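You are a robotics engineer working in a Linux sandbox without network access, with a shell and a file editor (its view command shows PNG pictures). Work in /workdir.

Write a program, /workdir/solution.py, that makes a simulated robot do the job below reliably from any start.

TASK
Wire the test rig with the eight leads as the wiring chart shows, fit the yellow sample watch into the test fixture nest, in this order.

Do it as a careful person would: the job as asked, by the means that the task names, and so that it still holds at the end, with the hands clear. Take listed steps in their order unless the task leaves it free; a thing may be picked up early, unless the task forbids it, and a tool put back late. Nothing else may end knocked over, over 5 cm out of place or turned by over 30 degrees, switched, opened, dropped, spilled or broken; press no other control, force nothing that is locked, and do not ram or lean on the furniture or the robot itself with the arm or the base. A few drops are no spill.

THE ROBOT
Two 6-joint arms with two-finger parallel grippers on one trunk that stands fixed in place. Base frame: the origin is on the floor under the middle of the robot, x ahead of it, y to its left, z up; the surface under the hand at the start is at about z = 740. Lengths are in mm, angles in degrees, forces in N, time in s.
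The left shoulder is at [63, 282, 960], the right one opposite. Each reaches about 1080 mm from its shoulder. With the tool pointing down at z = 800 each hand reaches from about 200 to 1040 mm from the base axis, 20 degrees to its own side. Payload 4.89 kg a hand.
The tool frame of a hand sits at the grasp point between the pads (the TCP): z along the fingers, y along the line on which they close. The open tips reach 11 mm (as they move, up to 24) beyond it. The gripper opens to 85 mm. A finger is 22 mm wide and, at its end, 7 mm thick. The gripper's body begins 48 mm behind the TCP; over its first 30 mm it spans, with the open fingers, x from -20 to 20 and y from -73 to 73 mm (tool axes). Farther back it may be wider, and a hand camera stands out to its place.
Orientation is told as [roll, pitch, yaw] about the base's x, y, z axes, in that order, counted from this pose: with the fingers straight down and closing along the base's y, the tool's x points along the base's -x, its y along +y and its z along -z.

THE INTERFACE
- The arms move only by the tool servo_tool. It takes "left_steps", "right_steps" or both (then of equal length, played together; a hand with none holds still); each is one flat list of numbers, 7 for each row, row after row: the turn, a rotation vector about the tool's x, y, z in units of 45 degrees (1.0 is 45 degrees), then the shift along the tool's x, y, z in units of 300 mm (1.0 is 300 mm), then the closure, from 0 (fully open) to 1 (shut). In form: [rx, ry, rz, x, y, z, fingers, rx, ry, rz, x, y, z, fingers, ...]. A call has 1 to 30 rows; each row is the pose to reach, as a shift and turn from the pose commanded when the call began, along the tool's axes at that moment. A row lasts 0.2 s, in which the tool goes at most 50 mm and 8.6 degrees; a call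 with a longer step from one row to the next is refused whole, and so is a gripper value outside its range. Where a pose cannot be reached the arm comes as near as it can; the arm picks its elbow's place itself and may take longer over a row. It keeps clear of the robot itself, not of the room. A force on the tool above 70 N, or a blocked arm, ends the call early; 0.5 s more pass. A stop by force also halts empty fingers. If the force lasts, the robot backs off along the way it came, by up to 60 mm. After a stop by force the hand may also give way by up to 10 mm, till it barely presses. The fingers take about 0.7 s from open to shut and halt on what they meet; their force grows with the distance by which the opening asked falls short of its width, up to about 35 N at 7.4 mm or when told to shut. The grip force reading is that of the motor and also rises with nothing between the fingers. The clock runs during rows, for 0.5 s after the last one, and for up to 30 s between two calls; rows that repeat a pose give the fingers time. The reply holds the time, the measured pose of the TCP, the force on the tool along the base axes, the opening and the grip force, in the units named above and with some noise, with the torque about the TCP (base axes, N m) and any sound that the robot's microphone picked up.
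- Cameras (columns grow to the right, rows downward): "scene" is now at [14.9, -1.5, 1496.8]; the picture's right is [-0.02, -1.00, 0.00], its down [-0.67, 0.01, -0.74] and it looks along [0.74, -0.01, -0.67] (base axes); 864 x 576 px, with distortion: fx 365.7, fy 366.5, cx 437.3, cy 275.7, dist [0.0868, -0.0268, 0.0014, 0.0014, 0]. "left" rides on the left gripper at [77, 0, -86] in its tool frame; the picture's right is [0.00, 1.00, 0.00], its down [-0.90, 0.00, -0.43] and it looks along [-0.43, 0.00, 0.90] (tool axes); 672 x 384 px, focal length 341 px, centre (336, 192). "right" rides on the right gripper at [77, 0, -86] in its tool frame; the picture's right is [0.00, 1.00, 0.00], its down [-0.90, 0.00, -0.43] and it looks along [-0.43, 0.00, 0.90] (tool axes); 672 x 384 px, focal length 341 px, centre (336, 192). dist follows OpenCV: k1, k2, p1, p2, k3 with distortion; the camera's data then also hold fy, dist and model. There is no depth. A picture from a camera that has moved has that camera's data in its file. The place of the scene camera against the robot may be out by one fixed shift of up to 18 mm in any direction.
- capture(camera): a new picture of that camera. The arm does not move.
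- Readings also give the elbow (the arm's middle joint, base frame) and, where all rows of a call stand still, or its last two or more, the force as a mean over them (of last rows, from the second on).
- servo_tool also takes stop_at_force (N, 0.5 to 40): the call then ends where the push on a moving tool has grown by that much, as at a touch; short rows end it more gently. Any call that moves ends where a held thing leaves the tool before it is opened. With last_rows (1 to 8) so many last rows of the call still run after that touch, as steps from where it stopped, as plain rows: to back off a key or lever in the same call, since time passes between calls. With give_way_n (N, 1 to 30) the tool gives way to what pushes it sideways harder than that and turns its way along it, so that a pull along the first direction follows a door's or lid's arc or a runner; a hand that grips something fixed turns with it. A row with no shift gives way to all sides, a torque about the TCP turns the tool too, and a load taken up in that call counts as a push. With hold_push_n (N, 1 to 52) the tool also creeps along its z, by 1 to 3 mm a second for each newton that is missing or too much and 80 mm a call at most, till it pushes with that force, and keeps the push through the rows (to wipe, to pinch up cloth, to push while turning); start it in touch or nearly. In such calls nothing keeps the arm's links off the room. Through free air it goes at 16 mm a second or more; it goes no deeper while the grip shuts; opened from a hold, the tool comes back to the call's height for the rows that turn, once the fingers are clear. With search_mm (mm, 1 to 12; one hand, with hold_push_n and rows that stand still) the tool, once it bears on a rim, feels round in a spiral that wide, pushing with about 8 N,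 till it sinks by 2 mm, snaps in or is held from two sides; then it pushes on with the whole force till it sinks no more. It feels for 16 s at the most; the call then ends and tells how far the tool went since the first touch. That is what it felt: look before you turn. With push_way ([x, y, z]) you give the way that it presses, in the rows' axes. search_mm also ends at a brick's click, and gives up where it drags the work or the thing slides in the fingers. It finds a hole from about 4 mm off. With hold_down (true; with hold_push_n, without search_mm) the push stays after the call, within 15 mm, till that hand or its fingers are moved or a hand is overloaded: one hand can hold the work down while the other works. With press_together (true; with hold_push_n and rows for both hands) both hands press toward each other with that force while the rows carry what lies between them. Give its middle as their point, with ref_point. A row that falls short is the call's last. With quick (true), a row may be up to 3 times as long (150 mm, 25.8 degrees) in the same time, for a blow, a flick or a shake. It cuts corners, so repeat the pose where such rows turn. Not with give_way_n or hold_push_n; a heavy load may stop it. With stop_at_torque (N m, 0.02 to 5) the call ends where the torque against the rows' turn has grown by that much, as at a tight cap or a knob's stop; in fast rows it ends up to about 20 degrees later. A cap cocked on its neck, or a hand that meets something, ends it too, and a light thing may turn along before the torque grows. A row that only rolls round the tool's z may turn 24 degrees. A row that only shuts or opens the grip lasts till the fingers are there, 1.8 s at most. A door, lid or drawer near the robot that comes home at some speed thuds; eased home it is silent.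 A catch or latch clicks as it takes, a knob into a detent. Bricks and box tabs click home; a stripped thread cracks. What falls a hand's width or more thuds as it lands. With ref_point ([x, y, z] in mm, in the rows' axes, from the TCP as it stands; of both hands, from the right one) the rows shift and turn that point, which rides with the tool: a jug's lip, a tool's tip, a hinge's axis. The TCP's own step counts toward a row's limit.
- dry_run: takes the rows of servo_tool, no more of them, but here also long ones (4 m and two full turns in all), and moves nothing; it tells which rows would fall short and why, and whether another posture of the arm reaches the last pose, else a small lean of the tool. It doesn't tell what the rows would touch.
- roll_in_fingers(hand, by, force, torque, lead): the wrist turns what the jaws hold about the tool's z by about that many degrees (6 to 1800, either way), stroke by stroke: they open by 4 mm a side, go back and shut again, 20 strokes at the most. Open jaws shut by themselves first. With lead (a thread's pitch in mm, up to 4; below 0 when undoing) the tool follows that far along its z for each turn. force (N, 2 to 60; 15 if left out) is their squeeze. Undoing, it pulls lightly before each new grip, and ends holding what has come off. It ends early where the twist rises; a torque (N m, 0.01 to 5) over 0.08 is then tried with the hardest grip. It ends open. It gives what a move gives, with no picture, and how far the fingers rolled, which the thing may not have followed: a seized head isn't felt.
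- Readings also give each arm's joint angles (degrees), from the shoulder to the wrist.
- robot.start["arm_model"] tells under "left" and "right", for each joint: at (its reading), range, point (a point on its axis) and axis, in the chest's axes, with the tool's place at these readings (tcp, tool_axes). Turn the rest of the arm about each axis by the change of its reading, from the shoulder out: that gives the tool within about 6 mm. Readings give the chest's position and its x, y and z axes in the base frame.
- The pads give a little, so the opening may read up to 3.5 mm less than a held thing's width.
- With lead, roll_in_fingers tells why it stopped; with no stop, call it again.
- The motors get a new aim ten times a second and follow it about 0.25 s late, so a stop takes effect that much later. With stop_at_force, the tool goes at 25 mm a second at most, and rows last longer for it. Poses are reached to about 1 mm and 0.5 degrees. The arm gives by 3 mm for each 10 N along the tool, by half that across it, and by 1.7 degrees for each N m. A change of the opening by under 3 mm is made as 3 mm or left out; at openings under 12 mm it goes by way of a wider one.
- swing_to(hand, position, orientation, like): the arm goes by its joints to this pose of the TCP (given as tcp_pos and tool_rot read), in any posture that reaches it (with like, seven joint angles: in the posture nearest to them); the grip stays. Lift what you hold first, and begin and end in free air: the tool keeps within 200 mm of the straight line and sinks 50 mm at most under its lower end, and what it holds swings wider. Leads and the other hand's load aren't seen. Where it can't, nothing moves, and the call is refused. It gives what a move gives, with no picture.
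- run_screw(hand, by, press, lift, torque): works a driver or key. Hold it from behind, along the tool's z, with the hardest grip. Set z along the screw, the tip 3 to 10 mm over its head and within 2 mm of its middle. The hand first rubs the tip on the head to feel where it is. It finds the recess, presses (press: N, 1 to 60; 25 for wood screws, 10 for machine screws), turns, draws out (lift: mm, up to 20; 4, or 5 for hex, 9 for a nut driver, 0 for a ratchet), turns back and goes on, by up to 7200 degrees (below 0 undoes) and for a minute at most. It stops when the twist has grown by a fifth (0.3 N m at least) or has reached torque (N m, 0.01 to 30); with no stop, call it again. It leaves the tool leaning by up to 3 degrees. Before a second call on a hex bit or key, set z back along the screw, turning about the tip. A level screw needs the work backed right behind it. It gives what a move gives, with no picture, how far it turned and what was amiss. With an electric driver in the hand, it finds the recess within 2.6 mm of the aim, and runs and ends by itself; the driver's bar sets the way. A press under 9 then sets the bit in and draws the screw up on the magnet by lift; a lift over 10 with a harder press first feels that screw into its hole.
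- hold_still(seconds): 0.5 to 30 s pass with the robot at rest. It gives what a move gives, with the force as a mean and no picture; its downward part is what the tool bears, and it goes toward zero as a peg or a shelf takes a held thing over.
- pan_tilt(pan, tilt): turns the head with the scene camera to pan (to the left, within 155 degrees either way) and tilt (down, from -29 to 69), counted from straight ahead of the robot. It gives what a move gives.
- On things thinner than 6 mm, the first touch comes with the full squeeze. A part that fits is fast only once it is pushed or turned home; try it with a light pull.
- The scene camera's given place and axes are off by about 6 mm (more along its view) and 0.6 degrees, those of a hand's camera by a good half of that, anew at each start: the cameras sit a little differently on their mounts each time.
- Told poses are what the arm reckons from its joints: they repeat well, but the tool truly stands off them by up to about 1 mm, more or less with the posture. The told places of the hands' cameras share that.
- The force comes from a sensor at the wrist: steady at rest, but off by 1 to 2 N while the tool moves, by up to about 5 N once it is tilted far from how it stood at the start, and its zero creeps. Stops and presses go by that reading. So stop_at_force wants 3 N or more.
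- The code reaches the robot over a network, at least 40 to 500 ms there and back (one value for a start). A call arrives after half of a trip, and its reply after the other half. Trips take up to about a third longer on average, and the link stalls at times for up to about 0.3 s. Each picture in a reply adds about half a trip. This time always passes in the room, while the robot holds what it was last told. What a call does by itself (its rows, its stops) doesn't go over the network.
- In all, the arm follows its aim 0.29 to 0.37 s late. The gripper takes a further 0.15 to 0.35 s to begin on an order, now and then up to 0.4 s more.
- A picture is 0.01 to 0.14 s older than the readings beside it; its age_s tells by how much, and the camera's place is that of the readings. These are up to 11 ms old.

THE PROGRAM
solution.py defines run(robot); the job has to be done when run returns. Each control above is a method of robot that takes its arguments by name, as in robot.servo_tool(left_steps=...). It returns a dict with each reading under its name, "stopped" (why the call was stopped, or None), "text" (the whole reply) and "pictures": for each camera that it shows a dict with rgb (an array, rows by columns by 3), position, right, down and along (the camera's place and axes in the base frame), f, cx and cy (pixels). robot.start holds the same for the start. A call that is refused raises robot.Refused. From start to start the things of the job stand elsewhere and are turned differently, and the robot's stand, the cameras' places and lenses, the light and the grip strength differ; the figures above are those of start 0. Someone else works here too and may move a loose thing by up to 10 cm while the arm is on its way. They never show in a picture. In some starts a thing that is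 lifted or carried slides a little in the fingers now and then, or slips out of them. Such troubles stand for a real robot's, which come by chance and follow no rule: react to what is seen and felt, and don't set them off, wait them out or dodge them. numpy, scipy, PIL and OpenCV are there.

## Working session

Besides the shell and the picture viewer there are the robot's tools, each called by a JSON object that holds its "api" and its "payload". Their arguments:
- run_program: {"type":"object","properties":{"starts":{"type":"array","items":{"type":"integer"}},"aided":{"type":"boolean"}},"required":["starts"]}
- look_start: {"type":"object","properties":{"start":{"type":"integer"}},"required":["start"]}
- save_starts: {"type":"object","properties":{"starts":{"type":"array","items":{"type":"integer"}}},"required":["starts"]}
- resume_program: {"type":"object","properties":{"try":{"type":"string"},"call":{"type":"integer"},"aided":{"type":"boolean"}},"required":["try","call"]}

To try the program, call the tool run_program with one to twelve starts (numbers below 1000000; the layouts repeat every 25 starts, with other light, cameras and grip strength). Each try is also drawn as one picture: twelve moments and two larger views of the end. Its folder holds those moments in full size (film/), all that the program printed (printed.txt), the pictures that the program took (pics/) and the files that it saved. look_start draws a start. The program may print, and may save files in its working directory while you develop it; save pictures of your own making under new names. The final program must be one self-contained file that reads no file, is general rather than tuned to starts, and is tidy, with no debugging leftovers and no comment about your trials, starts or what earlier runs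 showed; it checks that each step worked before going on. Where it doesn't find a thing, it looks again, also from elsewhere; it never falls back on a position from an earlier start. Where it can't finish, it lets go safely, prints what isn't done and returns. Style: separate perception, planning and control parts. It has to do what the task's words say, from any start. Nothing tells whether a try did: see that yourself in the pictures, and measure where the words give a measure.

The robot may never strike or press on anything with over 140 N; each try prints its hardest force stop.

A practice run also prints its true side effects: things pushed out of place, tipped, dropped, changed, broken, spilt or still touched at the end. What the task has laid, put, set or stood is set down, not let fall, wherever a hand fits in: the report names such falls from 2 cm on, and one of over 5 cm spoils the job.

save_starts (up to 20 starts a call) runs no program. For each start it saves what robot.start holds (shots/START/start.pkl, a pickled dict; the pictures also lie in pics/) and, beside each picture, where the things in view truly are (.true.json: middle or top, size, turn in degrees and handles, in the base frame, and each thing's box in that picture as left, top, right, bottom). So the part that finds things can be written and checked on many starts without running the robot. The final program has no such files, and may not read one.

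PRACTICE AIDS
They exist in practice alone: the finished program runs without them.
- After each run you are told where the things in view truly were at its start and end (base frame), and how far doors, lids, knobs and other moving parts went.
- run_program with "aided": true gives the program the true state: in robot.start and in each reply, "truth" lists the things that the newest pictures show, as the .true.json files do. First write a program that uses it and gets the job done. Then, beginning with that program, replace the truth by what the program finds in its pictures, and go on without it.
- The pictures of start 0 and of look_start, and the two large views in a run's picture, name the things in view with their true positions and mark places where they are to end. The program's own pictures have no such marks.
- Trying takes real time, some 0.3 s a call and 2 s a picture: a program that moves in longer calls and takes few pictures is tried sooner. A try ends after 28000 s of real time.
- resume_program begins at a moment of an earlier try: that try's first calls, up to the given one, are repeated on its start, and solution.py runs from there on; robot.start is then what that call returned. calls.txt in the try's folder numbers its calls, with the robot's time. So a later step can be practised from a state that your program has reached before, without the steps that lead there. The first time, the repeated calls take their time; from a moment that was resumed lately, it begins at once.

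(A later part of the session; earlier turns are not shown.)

```bash
cd /workdir && python3 dev/sum.py 033 8; grep -h -E "watch held|watch set" runs/033*/log.txt | cut -c6-70 | tr '\n' ';'
```

```text
033_start3002 182 pics 2 berths All eight leads are wired and the watch 
     [121] white>fixture clk right 0.2 slide 1.3 pitch -4.0 0.27
     [137] blue>fixture data right 0.0 poke (0.0, 1.8) depth 3.4 load
     [180] watch set [928.  -15.6 838.9] [-0.  -0.3 -0.2]
033_start3003 172 pics 1 berths Not done: supply -; fixture bat-; its ne
     [43] green>tester out right 0.4 poke (0.0, 1.8) depth 4.2 load
     [74] white>fixture clk right 0.0 slide -0.1 pitch 4.5 0.3
     [129] heard: thud, thud
     [130] blue>logger data right 4.0 slide -1.0 pitch 5.5 0.18
033_start3004 175 pics 1 berths All eight leads are wired and the watch 
     [51] green>tester out right 0.0 push 3.0 gap -1.1 load [-16.1  -4.1   1.3]
     [51] green>tester out right 0.0 push 3.0 gap -1.5 load [-23.4  -4.3   4. ]
     [114] orange>meter out left 0.5 slide 1.2 pitch 8.5 0.37
     [173] watch set [927.9 -15.  839.4] [-0.3 -0.1 -0.5]
033_start3005 182 pics 2 berths All eight leads are wired and the watch 
     [137] purple>tester in right 0.0 slide -0.8 pitch 5.5 0.29
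     [180] watch set [929.2 -14.7 839.1] [ 0.7 -0.4  0.7]
033_start3007 175 pics 1 berths All eight leads are wired and the watch 
     [173] watch set [926.5 -64.8 840.1] [-0.6 -0.4  0.4]
033_start3008 188 pics 1 berths All eight leads are wired and the watch 
     [171] TROUBLE the fingers did not close on the watch
     [186] watch set [927.7 -15.1 838.8] [-0.5 -0.5  0.6]
033_start3009 168 pics 0 berths All eight leads are wired and the watch 
     [91] white>logger clk right 0.1 slide -0.3 pitch 5.5 0.34
     [166] watch set [930.1 -15.1 842.3] [ 0.1 -0.2  1.8]
     [166] watch set [932.1 -15.1 842.3] [0.1 0.2 4.2]
     [166] watch set [928.1 -15.1 842.3] [ 0.3 -0.5  1. ]
033_start3010 182 pics 1 berths All eight leads are wired and the watch 
     [145] TROUBLE the fingers came down on something beside the black plug
     [180] watch set [926.6 -65.1 843.6] [-0.2 -0.6  0.3]
033_start3011 175 pics 1 berths All eight leads are wired and the watch 
     [173] watch set [928.7 -15.1 841.5] [-0.5 -0.2 -0. ]
033_start3012 183 pics 1 berths All eight leads are wired and the watch 
     [181] watch set [930.5  35.3 843.8] [-0.4  0.2  0.1]
033_start3019 168 pics 0 berths All eight leads are wired and the watch 
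     [43] orange>meter out left 0.7 slide 1.9 pitch 7.0 0.23
     [166] watch set [928.7 -14.5 840. ] [-0.2 -0.5 -0.2]
033_start3023 196 pics 3 berths All eight leads are wired and the watch 
     [135] TROUBLE the fingers came down on something beside the purple plug
     [159] blue>logger data right 0.0 slide -0.0 pitch 4.0 0.26
     [194] watch set [928.1 -15.  839.7] [-0.2 -0.2 -0.4]
 watch held [-0.7  0.   0.4] pitch -1.6 0.96; watch set [928.  -15.6 838.9] [-0.  -0.3 -0.2]; watch held [0.4 0.  0.2] pitch -0.9 0.96; watch set [927.9 -15.  839.4] [-0.3 -0.1 -0.5]; watch held [-0.2  0.   0.8] pitch -1.4 0.95; watch set [929.2 -14.7 839.1] [ 0.7 -0.4  0.7]; watch held [0.9 0.  0.2] pitch -1.4 0.96; watch set [926.5 -64.8 840.1] [-0.6 -0.4  0.4]; watch held [-0.4  0.   0.4] pitch 0.0 0.97; watch set [927.7 -15.1 838.8] [-0.5 -0.5  0.6]; watch held [-1.   0.  -2.7] pitch -5.3 0.97; watch set [930.1 -15.1 842.3] [ 0.1 -0.2  1.8]; watch set [932.1 -15.1 842.3] [0.1 0.2 4.2]; watch set [928.1 -15.1 842.3] [ 0.3 -0.5  1. ]; watch held [ 0.1  0.  -3.6] pitch -4.3 0.96; watch set [926.6 -65.1 843.6] [-0.2 -0.6  0.3]; watch held [-0.4  0.   0.9] pitch 0.0 0.98; watch set [928.7 -15.1 841.5] [-0.5 -0.2 -0. ]; watch held [-0.6  0.  -4.9] pitch -2.3 0.97; watch set [930.5  35.3 843.8] [-0.4  0.2  0.1]; watch held [0.1 0.  0.2] pitch -1.4 0.94; watch set [928.7 -14.5 840. ] [-0.2 -0.5 -0.2]; watch held [-1.2  0.   0.7] pitch 0.4 0.98; watch set [928.1 -15.  839.7] [-0.2 -0.2 -0.4];
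```

```bash
cd /workdir; ls runs | tail -20; awk '/ pic /{n++} {print n,$0}' runs/033_start3003/log.txt | sed -n 1,400p | cut -c1-220 | awk '$1>=95 && $1<=140'
```

```text
028_start2006
028_start2010
028_start2018
028_start2024
029_start2010
030_start2010
031_start2010
032_start2010
033_start3002
033_start3003
033_start3004
033_start3005
033_start3007
033_start3008
033_start3009
033_start3010
033_start3011
033_start3012
033_start3019
033_start3023
95 1364   pic l [711.  454.6 936. ] 85.2
95 1365 watch 0.84 [833.  477.3 769.6]
95 1365 seating meter out 0.98 -1.1
95 1365 seating fixture bat+ 0.98 -0.8
95 1365 seating fixture clk 0.91 -0.3
95 1371 survey left red(781,213,-156) red(799,173,-156) bla(702,-205,117) bla(796,-506,-74) yel(698,265,-172) yel(691,308,-172) blu(699,-298,149) blu(676,-337,141) gaps {} 8
95 1371 needs {'red': ([], []), 'bla': ([], ['red']), 'yel': ([], ['red']), 'blu': ([], [])}
95 1372 PLUG red [781.3 212.8 747.5] -156 -> meter in left 0.3
96 1383   pic l [738.1 193.6 823.9] 45.1
96 1383  seen [781.  211.7 747.5] -156 0.98 moved [-0.2 -1.1 -0. ]
96 1383  grasp Grasp(twist=0.0, lean=7.0, along=-3.0, opening=24.0, shallow=False, direct=True, cost=0.15000000000000002) False []
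97 1385   pic l [785.7 214.6 806.7] 24.5
97 1385  fit [-0.1 -0.1 -1. ] height -1.0 pitch 1.4 0.94
97 1388  down False tips -0.5 [ 0.3 -0.3 -1.5]
97 1390  width 13.9 [0. 0. 0.]
97 1394   astray [-0.7  0.7 -1.9] [ 0.6  0.8 -7.1]
97 1437  tail to [719.1 448.3 748. ] 110 0.15
98 1517   pic l [851.2 171.9 789.2] 13.9
98 1517  held [-3.5 -0.  18.7] slide 0.2 pitch 0.0 0.29
98 1525  poke (0.0, 0.0) depth 4.0 load [-6.7 -1.7  1.9] off [-0.6  0.3]
98 1529    heard: snap
98 1529  push 0.0 gap -0.2 load [-14.2  -0.4   2.4] off [-0.8  0.4]
98 1532  push 0.0 gap -1.0 load [-25.5   1.6   5.6] off [-0.5 -0.1]
99 1542   pic l [712.5 -65.7 935.3] 85.2
100 1545   pic l [712.6  65.5 935.4] 85.2
101 1547   pic l [711.4 194.2 935.5] 85.2
102 1549   pic l [711.6 325.2 936.5] 85.2
103 1552   pic l [710.  454.3 935.8] 85.2
103 1553 watch 0.86 [832.7 477.1 769.6]
103 1553 seating meter in 0.96 -0.1
103 1553 seating meter out 0.98 -1.7
103 1553 seating fixture bat+ 0.98 -1.1
103 1553 seating fixture clk 0.93 -0.8
103 1558 survey left red(727,448,85) bla(702,-205,117) bla(796,-506,-74) yel(692,308,-172) yel(698,265,-171) blu(699,-298,149) blu(676,-337,141) gaps {} 9
103 1558 PLUG red [727.2 448.  748. ] 85 -> supply + left 0.0
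104 1567   pic l [730.6 493.6 824.3] 45.1
104 1567  seen [727.6 447.5 748. ] 85 0.98 moved [ 0.4 -0.5 -0. ]
104 1567  grasp Grasp(twist=0.0, lean=10.0, along=-3.0, opening=24.0, shallow=False, direct=True, cost=0.0) False []
105 1569   pic l [727.6 441.  807.5] 24.5
105 1569  fit [-0.   0.2 -1.1] height -1.1 pitch -0.2 0.95
105 1573  down False tips -1.0 [ 0.1 -0.  -1.9]
105 1574  width 13.7 [0. 0. 0.]
106 1616   pic l [849.8 322.9 789.3] 13.7
106 1616  held [-3.5 -0.  18.8] slide -0.7 pitch 0.0 0.28
106 1623  poke (0.0, 0.0) depth 3.0 load [-8.5 -0.1  2.6] off [-0.4 -0.4]
106 1626  push 0.0 gap 1.5 load [-16.2   0.1   3.7] off [-0.7  0.3]
106 1629    heard: snap
106 1629  push 0.0 gap -0.8 load [-26.2   0.7   4.6] off [-0.7  0.3]
106 1631  push 0.0 gap -0.8 load [-26.1   0.8   4.6] off [-0.7  0.3]
107 1641   pic l [710.8 454.  936.6] 84.7
108 1643   pic l [711.2 324.8 935.3] 84.7
109 1646   pic l [711.5 194.6 936.1] 84.7
110 1648   pic l [712.4  64.5 935.7] 84.7
111 1651   pic l [713.1 -64.8 934.7] 84.7
111 1651 watch 0.98 [832.9 476.9 769.6]
111 1651 seating supply + 0.98 -1.5
111 1651 seating meter in 0.91 -0.2
111 1652 seating meter out 0.98 -1.3
111 1652 seating fixture bat+ 0.98 -1.0
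111 1652 seating fixture clk 0.95 -0.5
111 1656 survey left bla(702,-205,117) bla(796,-506,-74) yel(692,308,-172) yel(698,265,-171) blu(699,-298,150) blu(676,-337,141) gaps {} 10
111 1656 needs {'bla': ([], []), 'yel': ([], []), 'blu': ([], [])}
111 1657 PLUG yellow [698.  264.9 747.7] -171 -> supply 5 V left 0.1
112 1668   pic l [652.1 257.8 823.7] 44.9
112 1668  seen [697.3 263.1 747.7] -172 0.97 moved [-0.7 -1.8 -0. ]
112 1668  grasp Grasp(twist=0.0, lean=10.0, along=-3.0, opening=24.0, shallow=False, direct=True, cost=0.0) False []
113 1670   pic l [704.  263.9 807.1] 24.0
113 1670  fit [-0.3 -0.  -1.4] height -1.4 pitch 1.2 0.92
113 1674  down True tips -0.7 [-0.   0.1 -0.7]
113 1675  width 13.9 [0. 0. 0.]
113 1726  tail to [692.3  -4.8 747.1] -118 0.06
113 1739   astray [ 2.3  0.3 -2. ] [ 0.  -0.2  0.6]
113 1781   astray [-2.2  1.3 -0.2] [ 0.  -0.3  0.3]
114 1789   pic l [850.1 238.3 791.1] 13.9
114 1789  held [-2.9  0.  20.4] slide 0.8 pitch 1.0 0.27
114 1796  poke (0.0, 0.0) depth 3.8 load [-7.   0.8  1.7] off [-0.4 -0.8]
114 1799  push 0.0 gap 1.5 load [-16.5   0.3   2.7] off [-0.3 -0.3]
114 1802    heard: snap
114 1802  push 0.0 gap -1.2 load [-24.4   0.9   4.1] off [-0.8 -0.2]
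114 1803  push 0.0 gap -1.3 load [-24.1   1.    4.1] off [-0.8 -0.2]
115 1811   pic l [711.  454.2 937.5] 85.2
116 1813   pic l [711.2 324.3 935.8] 85.2
117 1815   pic l [712.  194.9 935.4] 85.2
118 1818   pic l [711.9  64.7 934.8] 85.2
119 1820   pic l [712.3 -65.8 934.4] 85.2
119 1820 watch 0.97 [832.9 476.8 769.6]
119 1820 seating supply + 0.98 -0.9
119 1820 seating meter in 0.93 0.3
119 1820 seating supply 5 V 0.98 -1.0
119 1820 seating meter out 0.98 -1.2
119 1820 seating fixture bat+ 0.98 -1.0
119 1820 seating fixture clk 0.91 -0.6
119 1824 survey left bla(702,-205,117) bla(796,-506,-74) yel(692,-15,-100) blu(699,-298,149) blu(676,-337,141) gaps {} 11
119 1824 PLUG yellow [692.3 -15.2 747.1] -100 -> fixture chg left 0.0
120 1830   pic l [684.6 -59.6 823. ] 45.1
120 1830  seen [691.8 -16.2 747.1] -100 0.98 moved [-0.5 -1.   0. ]
120 1830  grasp Grasp(twist=0.0, lean=10.0, along=-3.0, opening=24.0, shallow=False, direct=True, cost=0.0) False []
121 1832   pic l [693.1  -9.5 806.7] 24.5
121 1832  fit [ 0.1 -0.1 -0.4] height -0.4 pitch -0.7 0.96
121 1836  down True tips 0.1 [ 0.3  0.4 -0.2]
121 1838  width 13.9 [0. 0. 0.]
122 1871   pic l [851.4 -22.3 791.1] 13.9
122 1871  held [-2.8 -0.  21.5] slide 1.0 pitch 1.0 0.25
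122 1880  poke (0.0, 0.0) depth 4.3 load [-6.5 -0.2  0.9] off [-0.6  0.3]
122 1884    heard: snap
122 1884  push 0.0 gap -0.3 load [-13.6   2.    2.8] off [-0.5  0.2]
122 1886  push 0.0 gap -0.6 load [-26.3   5.    4.5] off [-0.9  0.2]
123 1893   pic l [713.  -65.8 935. ] 85.2
124 1895   pic l [712.4  64.8 935. ] 85.2
125 1897   pic l [711.6 194.9 935.3] 85.2
126 1899   pic l [710.5 324.8 935.9] 85.2
127 1901   pic l [711.4 454.8 936.3] 85.2
127 1902 watch 0.88 [832.9 476.8 769.6]
127 1902 seating supply + 0.98 -1.2
127 1902 seating meter in 0.91 -0.2
127 1902 seating supply 5 V 0.98 -1.2
127 1902 seating fixture chg 0.98 -0.9
127 1902 seating meter out 0.97 -0.8
127 1902 seating fixture bat+ 0.98 -0.8
127 1902 seating fixture clk 0.96 -0.7
127 1904 survey left bla(702,-205,117) bla(796,-506,-74) blu(698,-298,149) blu(676,-337,141) gaps {} 12
127 1904 needs {'bla': ([], []), 'blu': ([], [])}
127 1905 PLUG blue [ 698.5 -297.9  746.5] 149 -> logger data right 4.0
128 1914   pic r [ 658.6 -275.5  822.3] 45.1
128 1914  seen [ 695.  -297.4  747.5] 149 0.97 moved [-3.5  0.5  1. ]
128 1914  grasp Grasp(twist=0.0, lean=10.0, along=-3.0, opening=18.0, shallow=False, direct=True, cost=0.36) False []
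129 1916   pic r [ 700.7 -300.9  806.2] 18.5
129 1916  fit [-0.2  0.1 -1.2] height -1.2 pitch 1.7 0.93
129 1926   STOP stopped in row 11 (right hand): the force on the tool changed by as much as was asked; the [ 700.3 -300.6  766.3] [-0.1  0.2  1.2]
129 1927  down True tips 0.1 [ 0.2 -0.   0.2]
129 1931  width 13.9 [0. 0. 0.]
129 1982   STOP stopped in row 10 (right hand): the force on the tool changed by as much as was asked; the [ 639.  -295.  1082.8] [-0.4  0.4 -3.3]
129 2031    heard: thud, thud
129 2031  tail to [693.9   0.8 748.2] 116 0.01
130 2094   pic r [ 846.7 -259.7  790.4] 13.9
130 2094  held [-3.2  0.  20.5] slide -1.0 pitch 5.5 0.18
130 2105  poke (0.0, 0.0) depth 5.7 load [-4.8 -2.3  3.5] off [-0.7  0.7]
130 2110    heard: snap
130 2110  push 0.0 gap 0.0 load [-15.6  -2.4   4.5] off [-0.7  0.9]
130 2113  push 0.0 gap -0.5 load [-27.7  -3.5   7. ] off [-0.8  0.7]
131 2122   pic r [712.1 -66.3 936.3] 85.2
132 2124   pic r [ 712.6 -196.7  936. ] 85.2
133 2126   pic r [ 713.  -325.8  935.7] 85.2
134 2128   pic r [ 712.3 -456.4  934.7] 85.2
135 2130   pic r [ 713.4 -586.3  934.6] 85.2
135 2131 seating fixture chg 0.98 -0.9
135 2131 seating logger data 0.81 -1.2
135 2131 seating logger clk 0.91 -1.1
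135 2131 seating fixture clk 0.91 -0.9
135 2131 seating tester out 0.96 -0.9
```

```bash
cd /workdir; wc -l src/*.py; cat src/32_floor.py src/33_order.py
```

```text
    83 src/00_head.py
    18 src/05_debug.py
    84 src/10_geometry.py
    66 src/20_view.py
   170 src/21_colour.py
    92 src/22_rig.py
   198 src/23_plugs.py
   106 src/24_watch.py
   126 src/25_bench.py
    60 src/30_reach.py
   155 src/31_plan.py
   124 src/32_floor.py
    97 src/33_order.py
    56 src/34_watchplan.py
   131 src/40_arm.py
   478 src/50_work.py
   205 src/60_job.py
  2249 total


# ---------------------------------------------------------------------------
# Planning: where to lay a lead
# ---------------------------------------------------------------------------

def partner_of(socket):
    return next(other for other in CHART[LEAD_OF[socket]] if other != socket)


def span_from(socket):
    """How far to the left of a socket the other one of its lead is."""
    return SOCKETS[partner_of(socket)] - SOCKETS[socket]


def outside_bow(colour, points):
    """How far some points in the rig's frame lie outside the bow that a lead makes once it is wired."""
    first, second = (SOCKETS[socket] for socket in CHART[colour])
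    half = abs(first - second) / 2
    reach = 2 * PLUG_HALF + SLEEVE + np.sqrt(2 * (CORD_LENGTH / np.pi) ** 2 - half ** 2)
    radius = min(half, 70.0)
    aside = np.abs(points[..., 1] - (first + second) / 2) - half
    return np.hypot(np.maximum(aside + radius, 0.0), np.maximum(-points[..., 0] - reach + radius, 0.0)) - radius


class Floor:
    """Maps in the rig's frame of what speaks against laying one lead's plugs and cord on each part of the bench."""

    def __init__(self, rig, bench, colour, for_long=False):
        self.rig, self.colour = rig, colour
        cells = bench_cells(np.eye(4), PLUG_RADIUS)
        waiting = [other for other in CHART if other != colour and bench.open_sockets(other)]
        wired = [other for other in CHART if other != colour and not bench.open_sockets(other)]
        loose = bench.distance_to(waiting)
        self.plugs = 6.0 * ramp(loose, 42.0, 0.0) ** 2 + 4.0 * ramp(bench.distance_to(wired), 38.0, 0.0) ** 2
        self.plugs += 2.0 * ramp(cells[..., 0], -220.0, -255.0) + ramp(cells[..., 0], -130.0, -80.0)
        self.cords = ramp(loose, 14.0, 0.0) * (6.0 if for_long else 1.0)
        for plug in bench.loose:
            if plug.colour != colour:
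                apart = np.linalg.norm(cells - apply(inverse(rig), plug.place), axis=-1)
                self.plugs += 6.0 * ramp(apart, 55.0, 15.0)
                self.cords += ramp(apart, 35.0, 10.0) * (20.0 if for_long else 3.0)
        for plug, _ in bench.setbacks:
            if plug.colour == colour:
                self.plugs += 6.0 * ramp(np.linalg.norm(cells - apply(inverse(rig), plug.place), axis=-1), 60.0, 15.0)
        if for_long and waiting:
            bows = np.min([outside_bow(other, cells) for other in waiting], 0)
            self.plugs += 8.0 * ramp(bows, 55.0, 0.0)
            self.cords += 2.0 * ramp(bows, 20.0, -20.0)
        barred = (cells[..., 0] < -262.0) | (cells[..., 0] > -50.0) | (np.abs(cells[..., 1]) > BENCH_HALF - 110.0)
        if bench.watch is not None:
            apart = np.linalg.norm((cells - apply(inverse(rig), bench.watch[:3, 3]))[..., :2], axis=-1)
            self.plugs += 30.0 * ramp(apart, 115.0, 70.0)
            barred |= apart < 70.0
        self.plugs[barred] = self.cords[barred] = 1000.0

    def plug_costs(self, places, ways):
        """The costs of landing plugs that point along some ways; they tend to land short."""
        return on_map(self.plugs, places[:, None] + np.arange(-45.0, 31.0, 15.0)[:, None] * ways[:, None]).mean(1)

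    def cord_costs(self, starts, ends):
        shares = np.linspace(0.1, 0.9, 30)[:, None]
        return on_map(self.cords, starts[:, None] + shares * (ends - starts)[:, None]).mean(1)

    def ranked(self, places, ways, costs):
        """Poses of a plug in the base frame with their costs, the cheapest first."""
        order = np.argsort(costs)[:np.sum(costs < 30.0)]
        for index in (*order[:400], *order[400::7]):
            pose = frame([*places[index], PLUG_RADIUS - SOCKET_HEIGHT], turn(Z, heading_of(ways[index])))
            yield self.rig @ pose, float(costs[index])

    def tails(self, socket):
        """Poses for the loose plug while the other is in a socket: cord drawn out, on the side of its own socket."""
        side = np.sign(span_from(socket))
        root = np.array([-PLUG_HALF - HANG_OFFSET, SOCKETS[socket]])
        lengths, angles = grid(np.arange(180.0, 301.0, 5.0), np.radians(np.arange(40.0, 84.0, 2.0))).reshape(-1, 2).T
        ways = np.column_stack([-np.cos(angles), side * np.sin(angles)])
        places = root + lengths[:, None] * ways
        costs = self.plug_costs(places, ways) + self.cord_costs(places, root) + ((300.0 - lengths) / 120.0) ** 2
        return self.ranked(places, ways, costs)

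    def berths(self):
        """Poses for one plug of a lead that lies straight and out of the way, the other being behind it."""
        x, y, angles = grid(np.arange(-250.0, -70.0, 10.0), np.arange(-600.0, 601.0, 12.0),
                            np.radians([*range(50, 131, 8), *range(-130, -49, 8)])).reshape(-1, 3).T
        places, ways = np.column_stack([x, y]), np.column_stack([np.cos(angles), np.sin(angles)])
        others = places - LAID_LENGTH * ways
        ends = self.plug_costs(places, ways), self.plug_costs(others, -ways)
        home = np.mean([SOCKETS[socket] for socket in CHART[self.colour]])
        costs = np.minimum(*ends) + 0.4 * np.maximum(*ends) + self.cord_costs(places, others)
        return self.ranked(places, ways, costs + 0.001 * np.abs((y + others[:, 1]) / 2 - home))


def paying_out(tail, goal, grip):
    """The tool's poses that land the plug of a hanging lead at a tail's place, and pay the cord out to a goal."""
    root = apply(goal @ grip, -HANG_OFFSET * X)
    way = unit((root - tail[:3, 3]) * [1, 1, 0])
    tip = tail[:3, 3] - 26.0 * way - PLUG_RADIUS * Z
    runs, heights = PAYING_OUT
    length = (root - tip) @ way
    poses = [shifted(goal, tip + runs[0] * way + (LEAD_HANG + 60.0) * Z - root)]
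    for run in (*(run for run in runs if run < length), length):
        poses.append(shifted(goal, tip + run * way + np.interp(run, runs, heights) * Z - root))
    return poses


def plan_tail(room, colour, socket, grip):
    """The tool's way that lays a hanging lead out and ends before a socket, the loose plug's pose and the cost."""
    goal = before_socket(room.rig, socket, grip)
    for tail, cost in Floor(room.rig, room.bench, colour).tails(socket):
        way = paying_out(tail, goal, grip)
        if all(room.reach.allows(pose) for pose in way):
            return way + [goal], tail, cost
    return None


def plan_berth(room, colour, grip):
    """The tool's way that lays a hanging lead straight and out of the way, or None."""
    for head, _ in Floor(room.rig, room.bench, colour, for_long=True).berths():
        goal = head @ inverse(grip)
        way = paying_out(head @ frame(-LAID_LENGTH * X), goal, grip)
        if all(room.reach.allows(pose) for pose in way) and room.allows(goal, 30.0, 8.0):
            return way + [goal]
    return None


# ---------------------------------------------------------------------------
# Planning: which lead comes next
# ---------------------------------------------------------------------------

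@dataclass
class Errand:
    """An arm taking a plug to a socket or, without one, moving the plug's lead out of the way."""
    side: str
    plug: Plug
    socket: str
    cost: float


def obstacles(bench, rig, waiting):
    """For each waiting lead the others that lie on it, and those that its bow would bury or that bar its sockets."""
    places = {colour: apply(inverse(rig), [plug.place for plug in bench.plugs(colour)]) for colour in waiting}
    distances = {colour: bench.distance_to([colour]) for colour in waiting}
    layers = {colour: (bench.berthed.get(colour, (0, 0))[1], places[colour][:, 0].max()) for colour in waiting}
    above, before = ({colour: set() for colour in waiting} for _ in range(2))
    for colour, other in itertools.permutations(waiting, 2):
        nearest = min(on_map(distances[one], places[two]).min() for one, two in ((colour, other), (other, colour)))
        if layers[other] > layers[colour] and nearest < 25.0:
            above[colour].add(other)
        margins = outside_bow(colour, places[other])
        fronts = np.array([socket_place(socket) - 8.0 * X for socket in CHART[colour]])
        if margins.min() < 12.0 or margins.max() < 35.0 or on_map(distances[other], fronts).min() < 16.0:
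            before[colour].add(other)
    return above, before


def can_all_be_wired(needs, moved):
    left = set(needs)
    while ready := {colour for colour in left if not (needs[colour] - moved) & left}:
        left -= ready
    return not left


def next_leads(bench, rig, waiting):
    """The leads that can be wired now without burying another, and else the one to move out of the way first."""
    above, before = obstacles(bench, rig, waiting)
    settled = {colour for colour, (count, _) in bench.berthed.items() if count >= 2}
    above = {colour: above[colour] - set(bench.berthed) for colour in waiting}
    needs = {colour: above[colour] | (before[colour] - settled) for colour in waiting}
    log("needs", {c[:3]: (sorted(o[:3] for o in above[c]), sorted(o[:3] for o in before[c])) for c in waiting})
    ready = [colour for colour in waiting if not needs[colour]]
    if ready:
        return ready, None
    movable = sorted(set(waiting) - settled, key=lambda colour: (colour in bench.berthed, len(above[colour]), colour))
    choices = (moved for count in range(1, len(movable) + 1) for moved in itertools.combinations(movable, count))
    colour = next(moved for moved in choices if can_all_be_wired(needs, set(moved)))[0]
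    while above[colour]:
        colour = min(above[colour])
    return [], colour


def lies_behind(plug, other):
    """Whether a plug lies where another one's cord leaves that, and so likely under that cord."""
    x, y, _ = apply(inverse(other.pose), plug.place)
    return -100.0 < x < -8.0 and abs(y) < 20.0


def errands(bench, rooms, colour, wiring):
    """All ways to take a loose plug of a lead, into a socket or just to move it."""
    sockets = bench.open_sockets(colour) if wiring else [None]
    for plug, socket, (side, room) in itertools.product(bench.plugs(colour), sockets, rooms.items()):
        grasp = plan_grasp(room, plug, socket)
        if grasp is None:
            continue
        others = bench.distance_to(set(CHART) - {colour})
        cost = grasp.cost + 4.0 * len(bench.setbacks_at(plug)) + 2.0 * (plug.likeness < 0.8)
        cost += 4.0 * ramp(on_map(others, apply(inverse(room.rig), plug.place)), 24.0, 6.0)
        cost += 8.0 * any(lies_behind(plug, other) for other in bench.plugs(colour))
        if socket is None:
            cost += 0.004 * abs(plug.place[1] - room.reach.shoulder[1])
        elif not room.reach.allows(frame(apply(room.rig, socket_place(socket)), tool_axes(0.0, 22.0))):
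            cost += 8.0
        elif len(sockets) == 2 and grasp.direct:
            plan = plan_tail(room, colour, socket, grip_of(grasp.tool(plug.pose), plug.pose))
            cost += plan[2] if plan else 20.0
            cost += 2.0 + 2.0 * bench.handedness(plug, room.rig) * np.sign(span_from(socket))
        yield Errand(side, plug, socket, cost)


def next_errand(bench, rooms, active, colours):
    """What to do next with the leads of some colours, or None. A lead that has been begun is finished first."""
    def best(leads, wiring):
        ways = [way for colour in leads for way in errands(bench, rooms, colour, wiring)]
        return min(ways, key=lambda way: way.cost + 0.5 * (way.side != active), default=None)

    begun = [colour for colour in colours if len(bench.open_sockets(colour)) == 1]
    waiting = [colour for colour in colours if len(bench.open_sockets(colour)) == 2 and bench.plugs(colour)]
    if begun or not waiting:
        return best(begun, True)
    ready, in_the_way = next_leads(bench, rooms[active].rig, waiting)
    return best(ready, True) or best([in_the_way] if in_the_way else [], False) or best(waiting, True)
```

```bash
cd /workdir; cat src/50_work.py
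```

```text
# ---------------------------------------------------------------------------
# Control: handling plugs and the watch
# ---------------------------------------------------------------------------

@dataclass
class Held:
    """What the fingers hold, with its pose in the tool frame; a plug has a colour, the watch a picture as gripped."""
    name: str
    pose: np.ndarray
    width: float
    colour: str = None
    picture: Colours = None


class Worker:
    """A calibrated arm and the things that it can do on the bench."""

    CALIBRATION = (  # place in the rig's frame, heading, lean and bank of the left hand
        (-100, 280, 70, 0, 35, 0), (-110, 160, 90, -40, 50, -20), (-60, 130, 110, -30, 50, 25),
        (-80, 140, 70, -60, 0, 25), (-80, 160, 60, 0, 0, -25), (-80, 120, 90, 60, 0, 0), (-110, 120, 90, 50, 50, 0),
    )
    SURVEY_LINE = (0.0, 130.0, 260.0, 390.0, 520.0)
    SURVEYS = ((-188.0, 0.0), (-240.0, 65.0), (-140.0, -65.0))
    POKES = ((0.0, 0.0), (0.0, 1.8), (0.0, -1.8), (1.6, 0.0), (-1.6, 0.0), (0.0, 3.6), (0.0, -3.6))
    ROCKS = (0.0, 0.0, 3.0, 6.0, 0.0, -3.0, -6.0, 0.0)
    WATCH_VIEWS = (  # headings and leans to choose from for each of two looks
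        ((0.0, -25.0, 25.0), (0.0, 10.0, 20.0, 30.0)), ((40.0, 25.0, -40.0, 0.0), (30.0, 40.0, 50.0)))
    NEST_TRIES = ((0.0, 0.0), (2.0, 0.0), (-2.0, 0.0), (0.0, 1.5), (0.0, -1.5), (4.0, 0.0), (-4.0, 0.0))

    def __init__(self, arm, rig, bench):
        self.arm, self.bench = arm, bench
        self.rig, arm.mount = self.calibrated(rig)
        self.room = Room(arm.reach, self.rig, bench)
        self.held, self.grasp = None, None
        np.save(arm.side + "_cal.npy", np.array([self.rig, arm.mount]))  # log

    def calibrated(self, rig):
        """The rig's frame and the camera's mount, from looks at the sockets."""
        arm, views = self.arm, []
        for aside in (0.0, 60.0, -40.0):
            for x, y, z, heading, lean, bank in self.CALIBRATION:
                axes = tool_axes(heading * arm.outward, lean, bank * arm.outward)
                arm.move(rig @ frame([x, (y + aside) * arm.outward, z], axes), opening=FULL_OPENING)
                views.append(arm.look())
            fitted = calibrate(views, rig)
            if fitted is not None:
                return fitted
        raise Trouble(f"the {arm.side} camera could not be matched to the sockets")

    def picture(self):
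        return Colours(self.arm.look(), self.rig)

    def survey(self, again):
        """Pictures of this arm's half of the bench and of the rig's front; from other places when looking again."""
        ahead, aside = self.SURVEYS[again % len(self.SURVEYS)]
        poses = [self.rig @ frame([ahead, (y + aside) * self.arm.outward, 165.0], FINGERS_DOWN)
                 for y in self.SURVEY_LINE]
        poses = [pose for pose in poses if self.arm.reach.allows(pose)]
        if abs(poses[-1][1, 3] - self.arm.aim[1, 3]) < abs(poses[0][1, 3] - self.arm.aim[1, 3]):
            poses.reverse()
        pictures = []
        for pose in poses:
            self.arm.cross_to(pose, FULL_OPENING)
            pictures.append(self.picture())
        return pictures

    def rise(self, opening):
        """Open the fingers, draw them off along their length and go up, shedding a cord that clings to them."""
        arm = self.arm
        arm.move(opening=opening)
        self.held = None
        low = arm.aim
        for roll in (0.0, 40.0, -40.0):
            clear = arm.reach.nearest(low, low @ frame(-32.0 * Z, turn(Z, roll)))
            if not arm.move(clear, arm.raised(clear), step=25.0, guard=10.0):
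                return
            arm.move(low @ frame(-8.0 * Z), step=25.0, guard=20.0, loaded=True)
        raise Trouble(f"the {arm.side} hand is caught in a cord")

    # Plugs

    def examine(self, plug, socket):
        """Look at a plug from right above; return it as now seen, with the picture."""
        for _ in range(3):
            grasp = plan_grasp(self.room, plug, socket)
            first = plug.heading + (grasp.twist if grasp else 0.0)
            headings = (first, first + 12.0, first - 12.0, first + 180.0, 0.0)
            pose = next(self.room.viewpoints(plug.place, headings, (0.0, 12.0, 25.0), 165.0, 11.0), None)
            if pose is None:
                raise Trouble(f"there is no view of the {plug.colour} plug")
            self.arm.cross_to(pose, LOOK_OPENING)
            picture = self.picture()
            found = (find_plugs(picture, self.rig, plug.colour, plug.place, 30.0)
                     or find_plugs(picture, self.rig, plug.colour, plug.place, 130.0))
            if not found:
                break
            seen = min(found, key=lambda other: np.linalg.norm(other.place - plug.place))
            log(" seen", seen.place, round(seen.heading), round(seen.likeness, 2), "moved", seen.place - plug.place)
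            if np.linalg.norm(seen.place - plug.place) < 22.0 and abs(wrap(seen.heading - plug.heading)) < 40.0:
                return seen, picture
            plug = seen
        raise Trouble(f"the {plug.colour} plug is not where it was")

    def take(self, plug, grasp, first_picture):
        """Grip and lift a plug."""
        arm = self.arm
        hover = shifted(grasp.tool(plug.pose), 40.0 * Z)
        arm.travel(shifted(hover, max(arm.aim[2, 3] - hover[2, 3], 0.0) * Z), hover, opening=grasp.opening, pause=1)
        fitted = refit_plug([first_picture, self.picture()], plug)
        if fitted is None:
            raise Trouble(f"the {plug.colour} plug has moved")
        bench_height = self.room.bench_height(fitted.place)
        height = fitted.place[2] - PLUG_RADIUS - bench_height
        flat = height < 1.8 and abs(fitted.pose[2, 0]) < 0.07
        log(" fit", fitted.place - plug.place, "height", round(height, 1), "pitch", round(np.degrees(fitted.pose[2, 0]), 1), round(fitted.likeness, 2))
        pose = frame(fitted.place - height * Z, turn(Z, fitted.heading)) if flat else fitted.pose
        tool = grasp.tool(pose)
        if not arm.reach.allows(tool, 3.0):
            raise Trouble(f"the {plug.colour} plug lies out of reach")
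        arm.settle(shifted(tool, 18.0 * Z))
        contact, touched = arm.touch_down(shifted(tool, -2.4 * Z * (flat and not grasp.shallow)))
        tips = lowest_tip(contact, grasp.opening) - bench_height
        log(" down", touched, "tips", round(tips, 1), arm.pose[:3, 3] - tool[:3, 3])
        if touched and tips > height + 5.5:
            raise Trouble(f"the fingers came down on something beside the {plug.colour} plug")
        if flat and touched and tips < 1.6:
            pose = shifted(pose, tips * Z)
        self.grip(replace(plug, pose=pose))
        self.carry(shifted(arm.aim, 20.0 * Z))

    def grip(self, plug):
        self.arm.move(opening=0.0)
        log(" width", self.arm.opening, self.arm.load)
        if abs(self.arm.opening - 2 * PLUG_RADIUS) > 1.2:
            raise Trouble(f"the fingers did not close on the {plug.colour} plug")
        self.held = Held(f"the {plug.colour} plug", grip_of(self.arm.pose, plug.pose), self.arm.opening, plug.colour)

    def carry(self, *goals, guard=9.0):
        """Move with a thing in hand, gently, since it may be caught in a cord."""
        self.arm.travel(*goals, guard=guard)
        self.check_hold()

    def check_hold(self):
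        if abs(self.arm.opening - self.held.width) > 2.0:
            raise Trouble(f"{self.held.name} has slipped")

    def slacken(self):
        """Give way to a cord that pulls at the hand."""
        arm = self.arm
        if np.linalg.norm(arm.load) > 3.0:
            goal = arm.reach.nearest(arm.aim, shifted(arm.aim, 40.0 * unit(arm.load)))
            if self.room.fits(goal, arm.opening, 8.0) and goal[2, 3] > BENCH_HEIGHT + 45.0:
                arm.move(goal, guard=15.0, loaded=True)

    def hoist(self, other, draw):
        """Draw the held plug's lead so far out from under what lies on it, and lift it till it hangs free.

        The other plug comes off the bench at the given place.
        """
        arm = self.arm
        start, plug = arm.aim, arm.aim @ self.held.pose
        self.bench.forget_lead(self.held.colour)
        ahead = unit(plug[:3, 0] * [1, 1, 0])
        apart = other - plug[:3, 3]
        aside = draw * ahead if np.linalg.norm(apart) < 150.0 else 0.15 * apart
        top = shifted(start, apart + 0.5 * HANG_OFFSET * ahead + (LEAD_HANG + 75.0) * Z)
        out = shifted(start, aside + 130.0 * Z)
        ways = [[shifted(start, 0.4 * aside + 25.0 * Z), out, top]]
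        ways += [[shifted(out, by), shifted(top, by)] for by in ([-70.0, 90.0, 0.0], [-70.0, -90.0, 0.0])]
        for way in ways:
            if not arm.move(*(arm.reach.nearest(start, pose) for pose in way), guard=7.0):
                return self.check_hold()
            self.slacken()
        raise Trouble(f"the {self.held.colour} lead is caught")

    def pay_out(self, way):
        """Take a hanging lead to the start of a way, and lay it out along it."""
        self.arm.travel(way[0], step=20.0, pause=3)
        self.carry(*way[1:])

    def lay_out(self, socket):
        """Lay a hanging lead's loose plug on a free spot, and bring the held one before a socket."""
        colour = self.held.colour
        plan = plan_tail(self.room, colour, socket, self.held.pose)
        if plan is None:
            raise Trouble(f"there is no room for the loose end of the {colour} lead")
        log(" tail to", plan[1][:3, 3], round(heading_of(plan[1][:3, 0])), round(plan[2], 2))
        self.pay_out(plan[0])

    def berth(self):
        """Lay a hanging lead out of the way."""
        colour = self.held.colour
        way = plan_berth(self.room, colour, self.held.pose)
        if way is None:
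            raise Trouble(f"there is no room for the {colour} lead")
        log(" berth", (way[-1] @ self.held.pose)[:3, 3], round(heading_of((way[-1] @ self.held.pose)[:3, 0])))
        self.bench.note_berth(colour)
        self.pay_out([*way[:-1], shifted(way[-1], 16.0 * Z)])
        self.set_down_plug(way[-1])

    def move_tail(self):
        """Lay the held plug of a begun lead where it can be taken better."""
        colour, arm = self.held.colour, self.arm
        socket = next(socket for socket in CHART[colour] if socket in self.bench.gaps)
        for tail, _ in Floor(self.rig, self.bench, colour).tails(socket):
            tool = tail @ inverse(self.held.pose)
            if arm.reach.allows(shifted(tool, LIFT * Z)) and self.room.allows(tool, 30.0, 8.0):
                self.carry(shifted(arm.aim, 35.0 * Z), shifted(tool, LIFT * Z), shifted(tool, 16.0 * Z))
                return self.set_down_plug(tool)
        raise Trouble(f"there is no better place for the {colour} plug")

    def set_down_plug(self, tool):
        self.arm.touch_down(shifted(tool, -1.0 * Z), 4.0)
        self.rise(26.0)

    def bring(self, socket):
        """Bring the second plug of a lead before its socket, high enough for the bow to come down from above."""
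        arm, goal = self.arm, before_socket(self.rig, socket, self.held.pose)
        anchor = apply(self.rig, socket_place(partner_of(socket)) - 60.0 * X)
        slack = shifted(arm.aim, 35.0 * unit((anchor - arm.aim[:3, 3]) * [1, 1, 0]) + 45.0 * Z)
        height = np.interp(abs(span_from(socket)), [220.0, 260.0], [70.0, 15.0])
        self.carry(arm.reach.nearest(arm.aim, slack), shifted(goal, height * Z), goal)

    def gap(self):
        """How far the held plug's shoulder is from the rig's front."""
        return -apply(inverse(self.rig) @ self.arm.pose, self.held.pose[:3, 3])[0] - PLUG_HALF

    def line_up(self, socket):
        """Hold the plug before its socket, and allow for how it has slid or pitched in the fingers."""
        held = self.held
        self.carry(at_socket(self.rig, socket, held.pose, PIN[held.colour] + 19.0))
        slide, pitch = held_plug(self.picture(), held.colour, held.pose) or (0.0, 0.0)
        grip = plan_level(self.room, socket, held.pose, slide, pitch)
        if grip is None:
            raise Trouble(f"{held.name} sits badly in the fingers")
        held.pose = grip

    def find_hole(self, socket):
        """Poke till the pin enters the socket; return by how much that is off its expected place, or None."""
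        arm, grip, pin = self.arm, self.held.pose, PIN[self.held.colour]
        for offset in self.POKES:
            outside = at_socket(self.rig, socket, grip, pin + 3.5, *offset)
            arm.settle(outside, step=6.0)
            arm.move(at_socket(self.rig, socket, grip, pin - 6.5, *offset), step=2.5, pause=1, loaded=True)
            log(" poke", offset, "depth", round(pin - self.gap(), 1), "load", arm.load, "off", (arm.pose - arm.aim)[1:3, 3])
            if self.gap() < pin - 2.1:
                return offset
            arm.move(outside, step=6.0)
        return None

    def push(self, socket, offset, rock):
        """Aim the held plug deeper than it can go; the arm's give turns that into a bounded force."""
        goal = at_socket(self.rig, socket, self.held.pose, np.clip(self.gap() - 10.0, -9.0, -4.0), *offset, rock)
        if self.arm.reach.allows(goal, 1.5):
            self.arm.move(goal, step=2.5, pause=1, loaded=True)
            log(" push", rock, "gap", round(self.gap(), 1), "load", self.arm.load, "off", (self.arm.pose - self.arm.aim)[1:3, 3])

    def push_home(self, socket, offset):
        """Push till the plug snaps in, rocking a pin that binds, and then on to its stop; tell whether it snapped."""
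        for rock in self.ROCKS:
            self.push(socket, offset, rock)
            if "snap" in self.arm.heard:
                self.push(socket, offset, rock)
                return True
        return False

    def draw_out(self, socket):
        """Pull the held plug out of its socket."""
        self.arm.move(at_socket(self.rig, socket, self.held.pose, PIN[self.held.colour] + 14.0), step=3.0, pause=1)
        log(" drawn", self.arm.opening)
        self.check_hold()

    def insert(self, socket):
        """Push the held plug home and let go of it."""
        self.carry(at_socket(self.rig, socket, self.held.pose, PIN[self.held.colour] + 16.0, up=14.0))
        for _ in range(2):
            self.line_up(socket)
            offset = self.find_hole(socket)
            if offset is not None and self.push_home(socket, offset):
                self.bench.note_home(socket)
                self.arm.move(self.arm.pose, step=4.0)
                return self.rise(24.0)
            self.draw_out(socket)
        raise Trouble(f"{self.held.name} does not go home in {socket}")

    def unplug(self, socket):
        """Grip a plug in its socket and pull it out."""
        arm, gap = self.arm, self.bench.note_empty(socket)
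        plug = Plug(LEAD_OF[socket], self.rig @ frame(socket_place(socket) - (PLUG_HALF + max(gap, 0.0)) * X), 1.0)
        grasp = plan_grasp(self.room, plug, socket)
        if grasp is None or not grasp.direct:
            raise Trouble(f"there is no grasp of the plug in {socket}")
        tool = grasp.tool(plug.pose)
        arm.cross_to(shifted(tool, 30.0 * Z), grasp.opening)
        arm.settle(shifted(tool, 18.0 * Z))
        if arm.touch_down(tool)[0][2, 3] > tool[2, 3] + 4.0:
            raise Trouble(f"the fingers find no room beside the plug in {socket}")
        self.grip(plug)
        self.draw_out(socket)
        self.carry(before_socket(self.rig, socket, self.held.pose))

    def run_errand(self, plug, socket, choosy):
        """Take a plug into its socket, or else move it or its lead to a better place."""
        self.grasp = None
        begun = len(self.bench.open_sockets(plug.colour)) == 1
        others = [other.place for other in self.bench.loose if other.colour == plug.colour and other is not plug]
        plug, picture = self.examine(plug, socket)
        clutter = Clutter(picture, self.rig, plug)
        grasp = plan_grasp(self.room, plug, socket, clutter)
        log(" grasp", grasp, clutter.under_own_cord, clutter.crossings)
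        if grasp is None or choosy and grasp.cost > 12.0:
            raise Trouble(f"there is no good grasp of the {plug.colour} plug")
        self.grasp = grasp
        self.take(plug, grasp, picture)
        if not begun:
            self.hoist(others[0] if others else plug.place, 100.0 if self.bench.is_overlaid(plug.colour) else 40.0)
        if not grasp.direct:
            return self.move_tail() if begun else self.berth()
        self.bring(socket) if begun else self.lay_out(socket)
        self.insert(socket)

    def reseat(self, socket):
        """Take out a plug that is not home, and push it in again."""
        self.unplug(socket)
        self.insert(socket)

    def rework(self, socket):
        """Free a lead's loose end by its plugged one, and plug that in again."""
        front = apply(self.rig, socket_place(socket) + [-200.0, 0.0, PLUG_RADIUS - SOCKET_HEIGHT])
        tails = [plug.place for plug in self.bench.loose if plug.colour == LEAD_OF[socket]]
        self.unplug(socket)
        self.hoist(np.minimum(tails[0], [front[0], np.inf, np.inf]) if tails else front, 0.0)
        self.lay_out(socket)
        self.insert(socket)

    def put_down(self):
        """Lay the held plug on the bench after a step that failed."""
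        arm = self.arm
        self.slacken()
        if arm.aim[2, 3] > BENCH_HEIGHT + LEAD_HANG:
            with suppress(Trouble):
                return self.berth()
        here = apply(inverse(self.rig) @ arm.aim, self.held.pose[:3, 3])
        down = (PLUG_RADIUS - SOCKET_HEIGHT - here[2]) * Z
        goals = [shifted(arm.aim, (x - here[0]) * X) for x in (np.clip(here[0], -235.0, -75.0), -150.0, -235.0)]
        goal = next((goal for goal in goals if self.room.fits(shifted(goal, down), 26.0, 8.0)), goals[0])
        arm.move(arm.reach.nearest(arm.aim, goal), guard=12.0)
        tool = arm.reach.nearest(arm.aim, shifted(arm.aim, down))
        if arm.aim[2, 3] > tool[2, 3] + 20.0:
            arm.move(shifted(tool, 20.0 * Z), guard=12.0)
        self.set_down_plug(tool)

    def let_go(self):
        """Get the hand empty and up after a step that failed."""
        for _ in range(3):
            with suppress(Trouble):
                if self.held is not None and self.arm.holds():
                    self.put_down() if self.held.colour else self.set_down_watch()
                elif self.arm.aim[2, 3] < self.arm.SAFE_HEIGHT - 1.0:
                    self.rise(max(self.arm.opening + 8.0, 22.0))
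                self.held = None
                return
        raise Trouble(f"the {self.arm.side} hand cannot get clear")

    # The watch

    def examine_watch(self, watch, again):
        """Look at the watch from two directions, other ones when looking again; return its pose or None."""
        pictures, sightings = [], []
        for headings, leans in self.WATCH_VIEWS:
            pose = next(self.room.viewpoints(watch[:3, 3], np.roll(headings, again), leans, 175.0, 12.0), None)
            if pose is None:
                return None
            self.arm.cross_to(pose, LOOK_OPENING)
            pictures.append(self.picture())
            sightings.append(find_watch(pictures[-1], self.rig))
            if sightings[-1] is None:
                return None
            watch = sightings[0]
        watch = place_watch(pictures, sightings)
        log(" watch at", None if watch is None else (apply(inverse(self.rig), watch[:3, 3]), round(heading_of(watch[:3, 0]))))
        return watch

    def take_watch(self, tool, grip):
        arm = self.arm
        arm.cross_to(shifted(tool, 35.0 * Z), WATCH_OPENING)
        arm.settle(shifted(tool, 16.0 * Z))
        contact, _ = arm.touch_down(tool, 4.0)
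        log(" watch down", (contact - tool)[:3, 3])
        if contact[2, 3] > tool[2, 3] + 4.0:
            raise Trouble("the fingers came down on something beside the watch")
        arm.move(opening=WATCH_BASE[1] - 11.0, pause=4)
        log(" watch width", arm.opening, arm.load)
        if abs(arm.opening - WATCH_BASE[1]) > 2.0:
            raise Trouble("the fingers did not close on the watch")
        self.held = Held("the watch", grip_of(arm.pose, tool @ grip), arm.opening, picture=self.picture())
        self.carry(shifted(arm.aim, 18.0 * Z))

    def carry_watch(self, spot):
        """Carry the watch low over the bench, away from the rig first, till it is above a spot."""
        over = shifted(spot @ inverse(self.held.pose), 18.0 * Z)
        self.carry(shifted(self.arm.aim, min(over[0, 3] - self.arm.aim[0, 3], 0.0) * X))
        self.carry(over, guard=None)

    def stand_watch_aside(self):
        """Move the watch out of the way of the leads."""
        watch = self.examine_watch(self.bench.watch, 0)
        if watch is None:
            raise Trouble("the watch is not where it was")
        self.bench.watch = watch
        if not bars_wiring(self.rig, watch, CHART):
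            return
        planned = plan_watch_aside(self.room, watch)
        if planned is None:
            raise Trouble("the watch cannot be moved out of the way")
        spot, plan = planned
        self.take_watch(*plan)
        self.carry_watch(spot)
        self.set_down_watch()
        self.bench.watch = spot

    def move_watch(self, watch):
        """Take the watch to its nest, or as far as the bench before it; return where it should be now."""
        arm, nested, halfway = self.arm, self.rig @ NESTED, self.rig @ BEFORE_NEST
        direct = plan_watch(self.room, watch, nested)
        plan = direct or plan_watch(self.room, watch, halfway)
        if plan is None:
            raise Trouble("the watch cannot be taken where it lies")
        self.take_watch(*plan)
        over = shifted(nested @ inverse(self.held.pose), 25.0 * Z)
        if not direct or np.linalg.norm((over - arm.aim)[:3, 3]) > 60.0:
            self.carry_watch(halfway)
            if not direct:
                self.set_down_watch()
                return halfway
            self.carry(shifted(over, -65.0 * X), guard=None)
        self.carry(over)
        self.nest_watch()
        return nested

    def feel_down(self, goal):
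        """Lift the held watch clear of the nest's corners and lower it toward a pose; return where it touches."""
        arm, over = self.arm, shifted(goal, 11.0 * Z)
        if arm.aim[2, 3] < over[2, 3]:
            arm.travel(shifted(arm.aim, (over - arm.aim)[2, 3] * Z), step=8.0)
        arm.settle(over, step=8.0)
        contact = arm.touch_down(shifted(goal, -4.0 * Z), 4.0)[0]  # log
        log(" watch set", goal[:3, 3], (contact - goal)[:3, 3])
        return contact  # log
        return arm.touch_down(shifted(goal, -4.0 * Z), 4.0)[0]

    def nest_watch(self):
        """Feel for where the held watch sinks between the corners of the nest, and let go of it there."""
        held, contacts = self.held, []
        held.pose = plan_nesting(self.room, held.pose, watch_slide(held.picture, self.picture(), held.pose))
        nested = self.rig @ NESTED @ inverse(held.pose)
        for offset in self.NEST_TRIES:
            contacts.append(self.feel_down(shifted(nested, [*offset, 0.0])))
            heights = [(contact - nested)[2, 3] for contact in contacts]
            if min(heights) < max(1.5, max(heights) - 3.5):
                break
        lowest = contacts[np.argmin(heights)]
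        self.arm.move(lowest if lowest is contacts[-1] else self.feel_down(lowest), step=2.0, loaded=True)
        self.rise(WATCH_OPENING)

    def set_down_watch(self):
        """Stand the held watch on the bench, clear of the rig; it may hang lower than it was taken."""
        arm = self.arm
        place = (arm.aim @ self.held.pose)[:3, 3]
        start, way = arm.aim, (self.room.bench_height(place) + WATCH_HEIGHT - place[2]) * Z
        if way[2] < -40.0:
            way = (self.rig @ BEFORE_NEST)[:3, 3] - place
            legs = (8.0 * Z, way * [1, 1, 0] + 8.0 * Z, way + 30.0 * Z)
            arm.travel(*(shifted(start, leg) for leg in legs), guard=12.0)
        arm.touch_down(shifted(start, way - 3.0 * Z), 4.0)
        self.rise(WATCH_OPENING)
```

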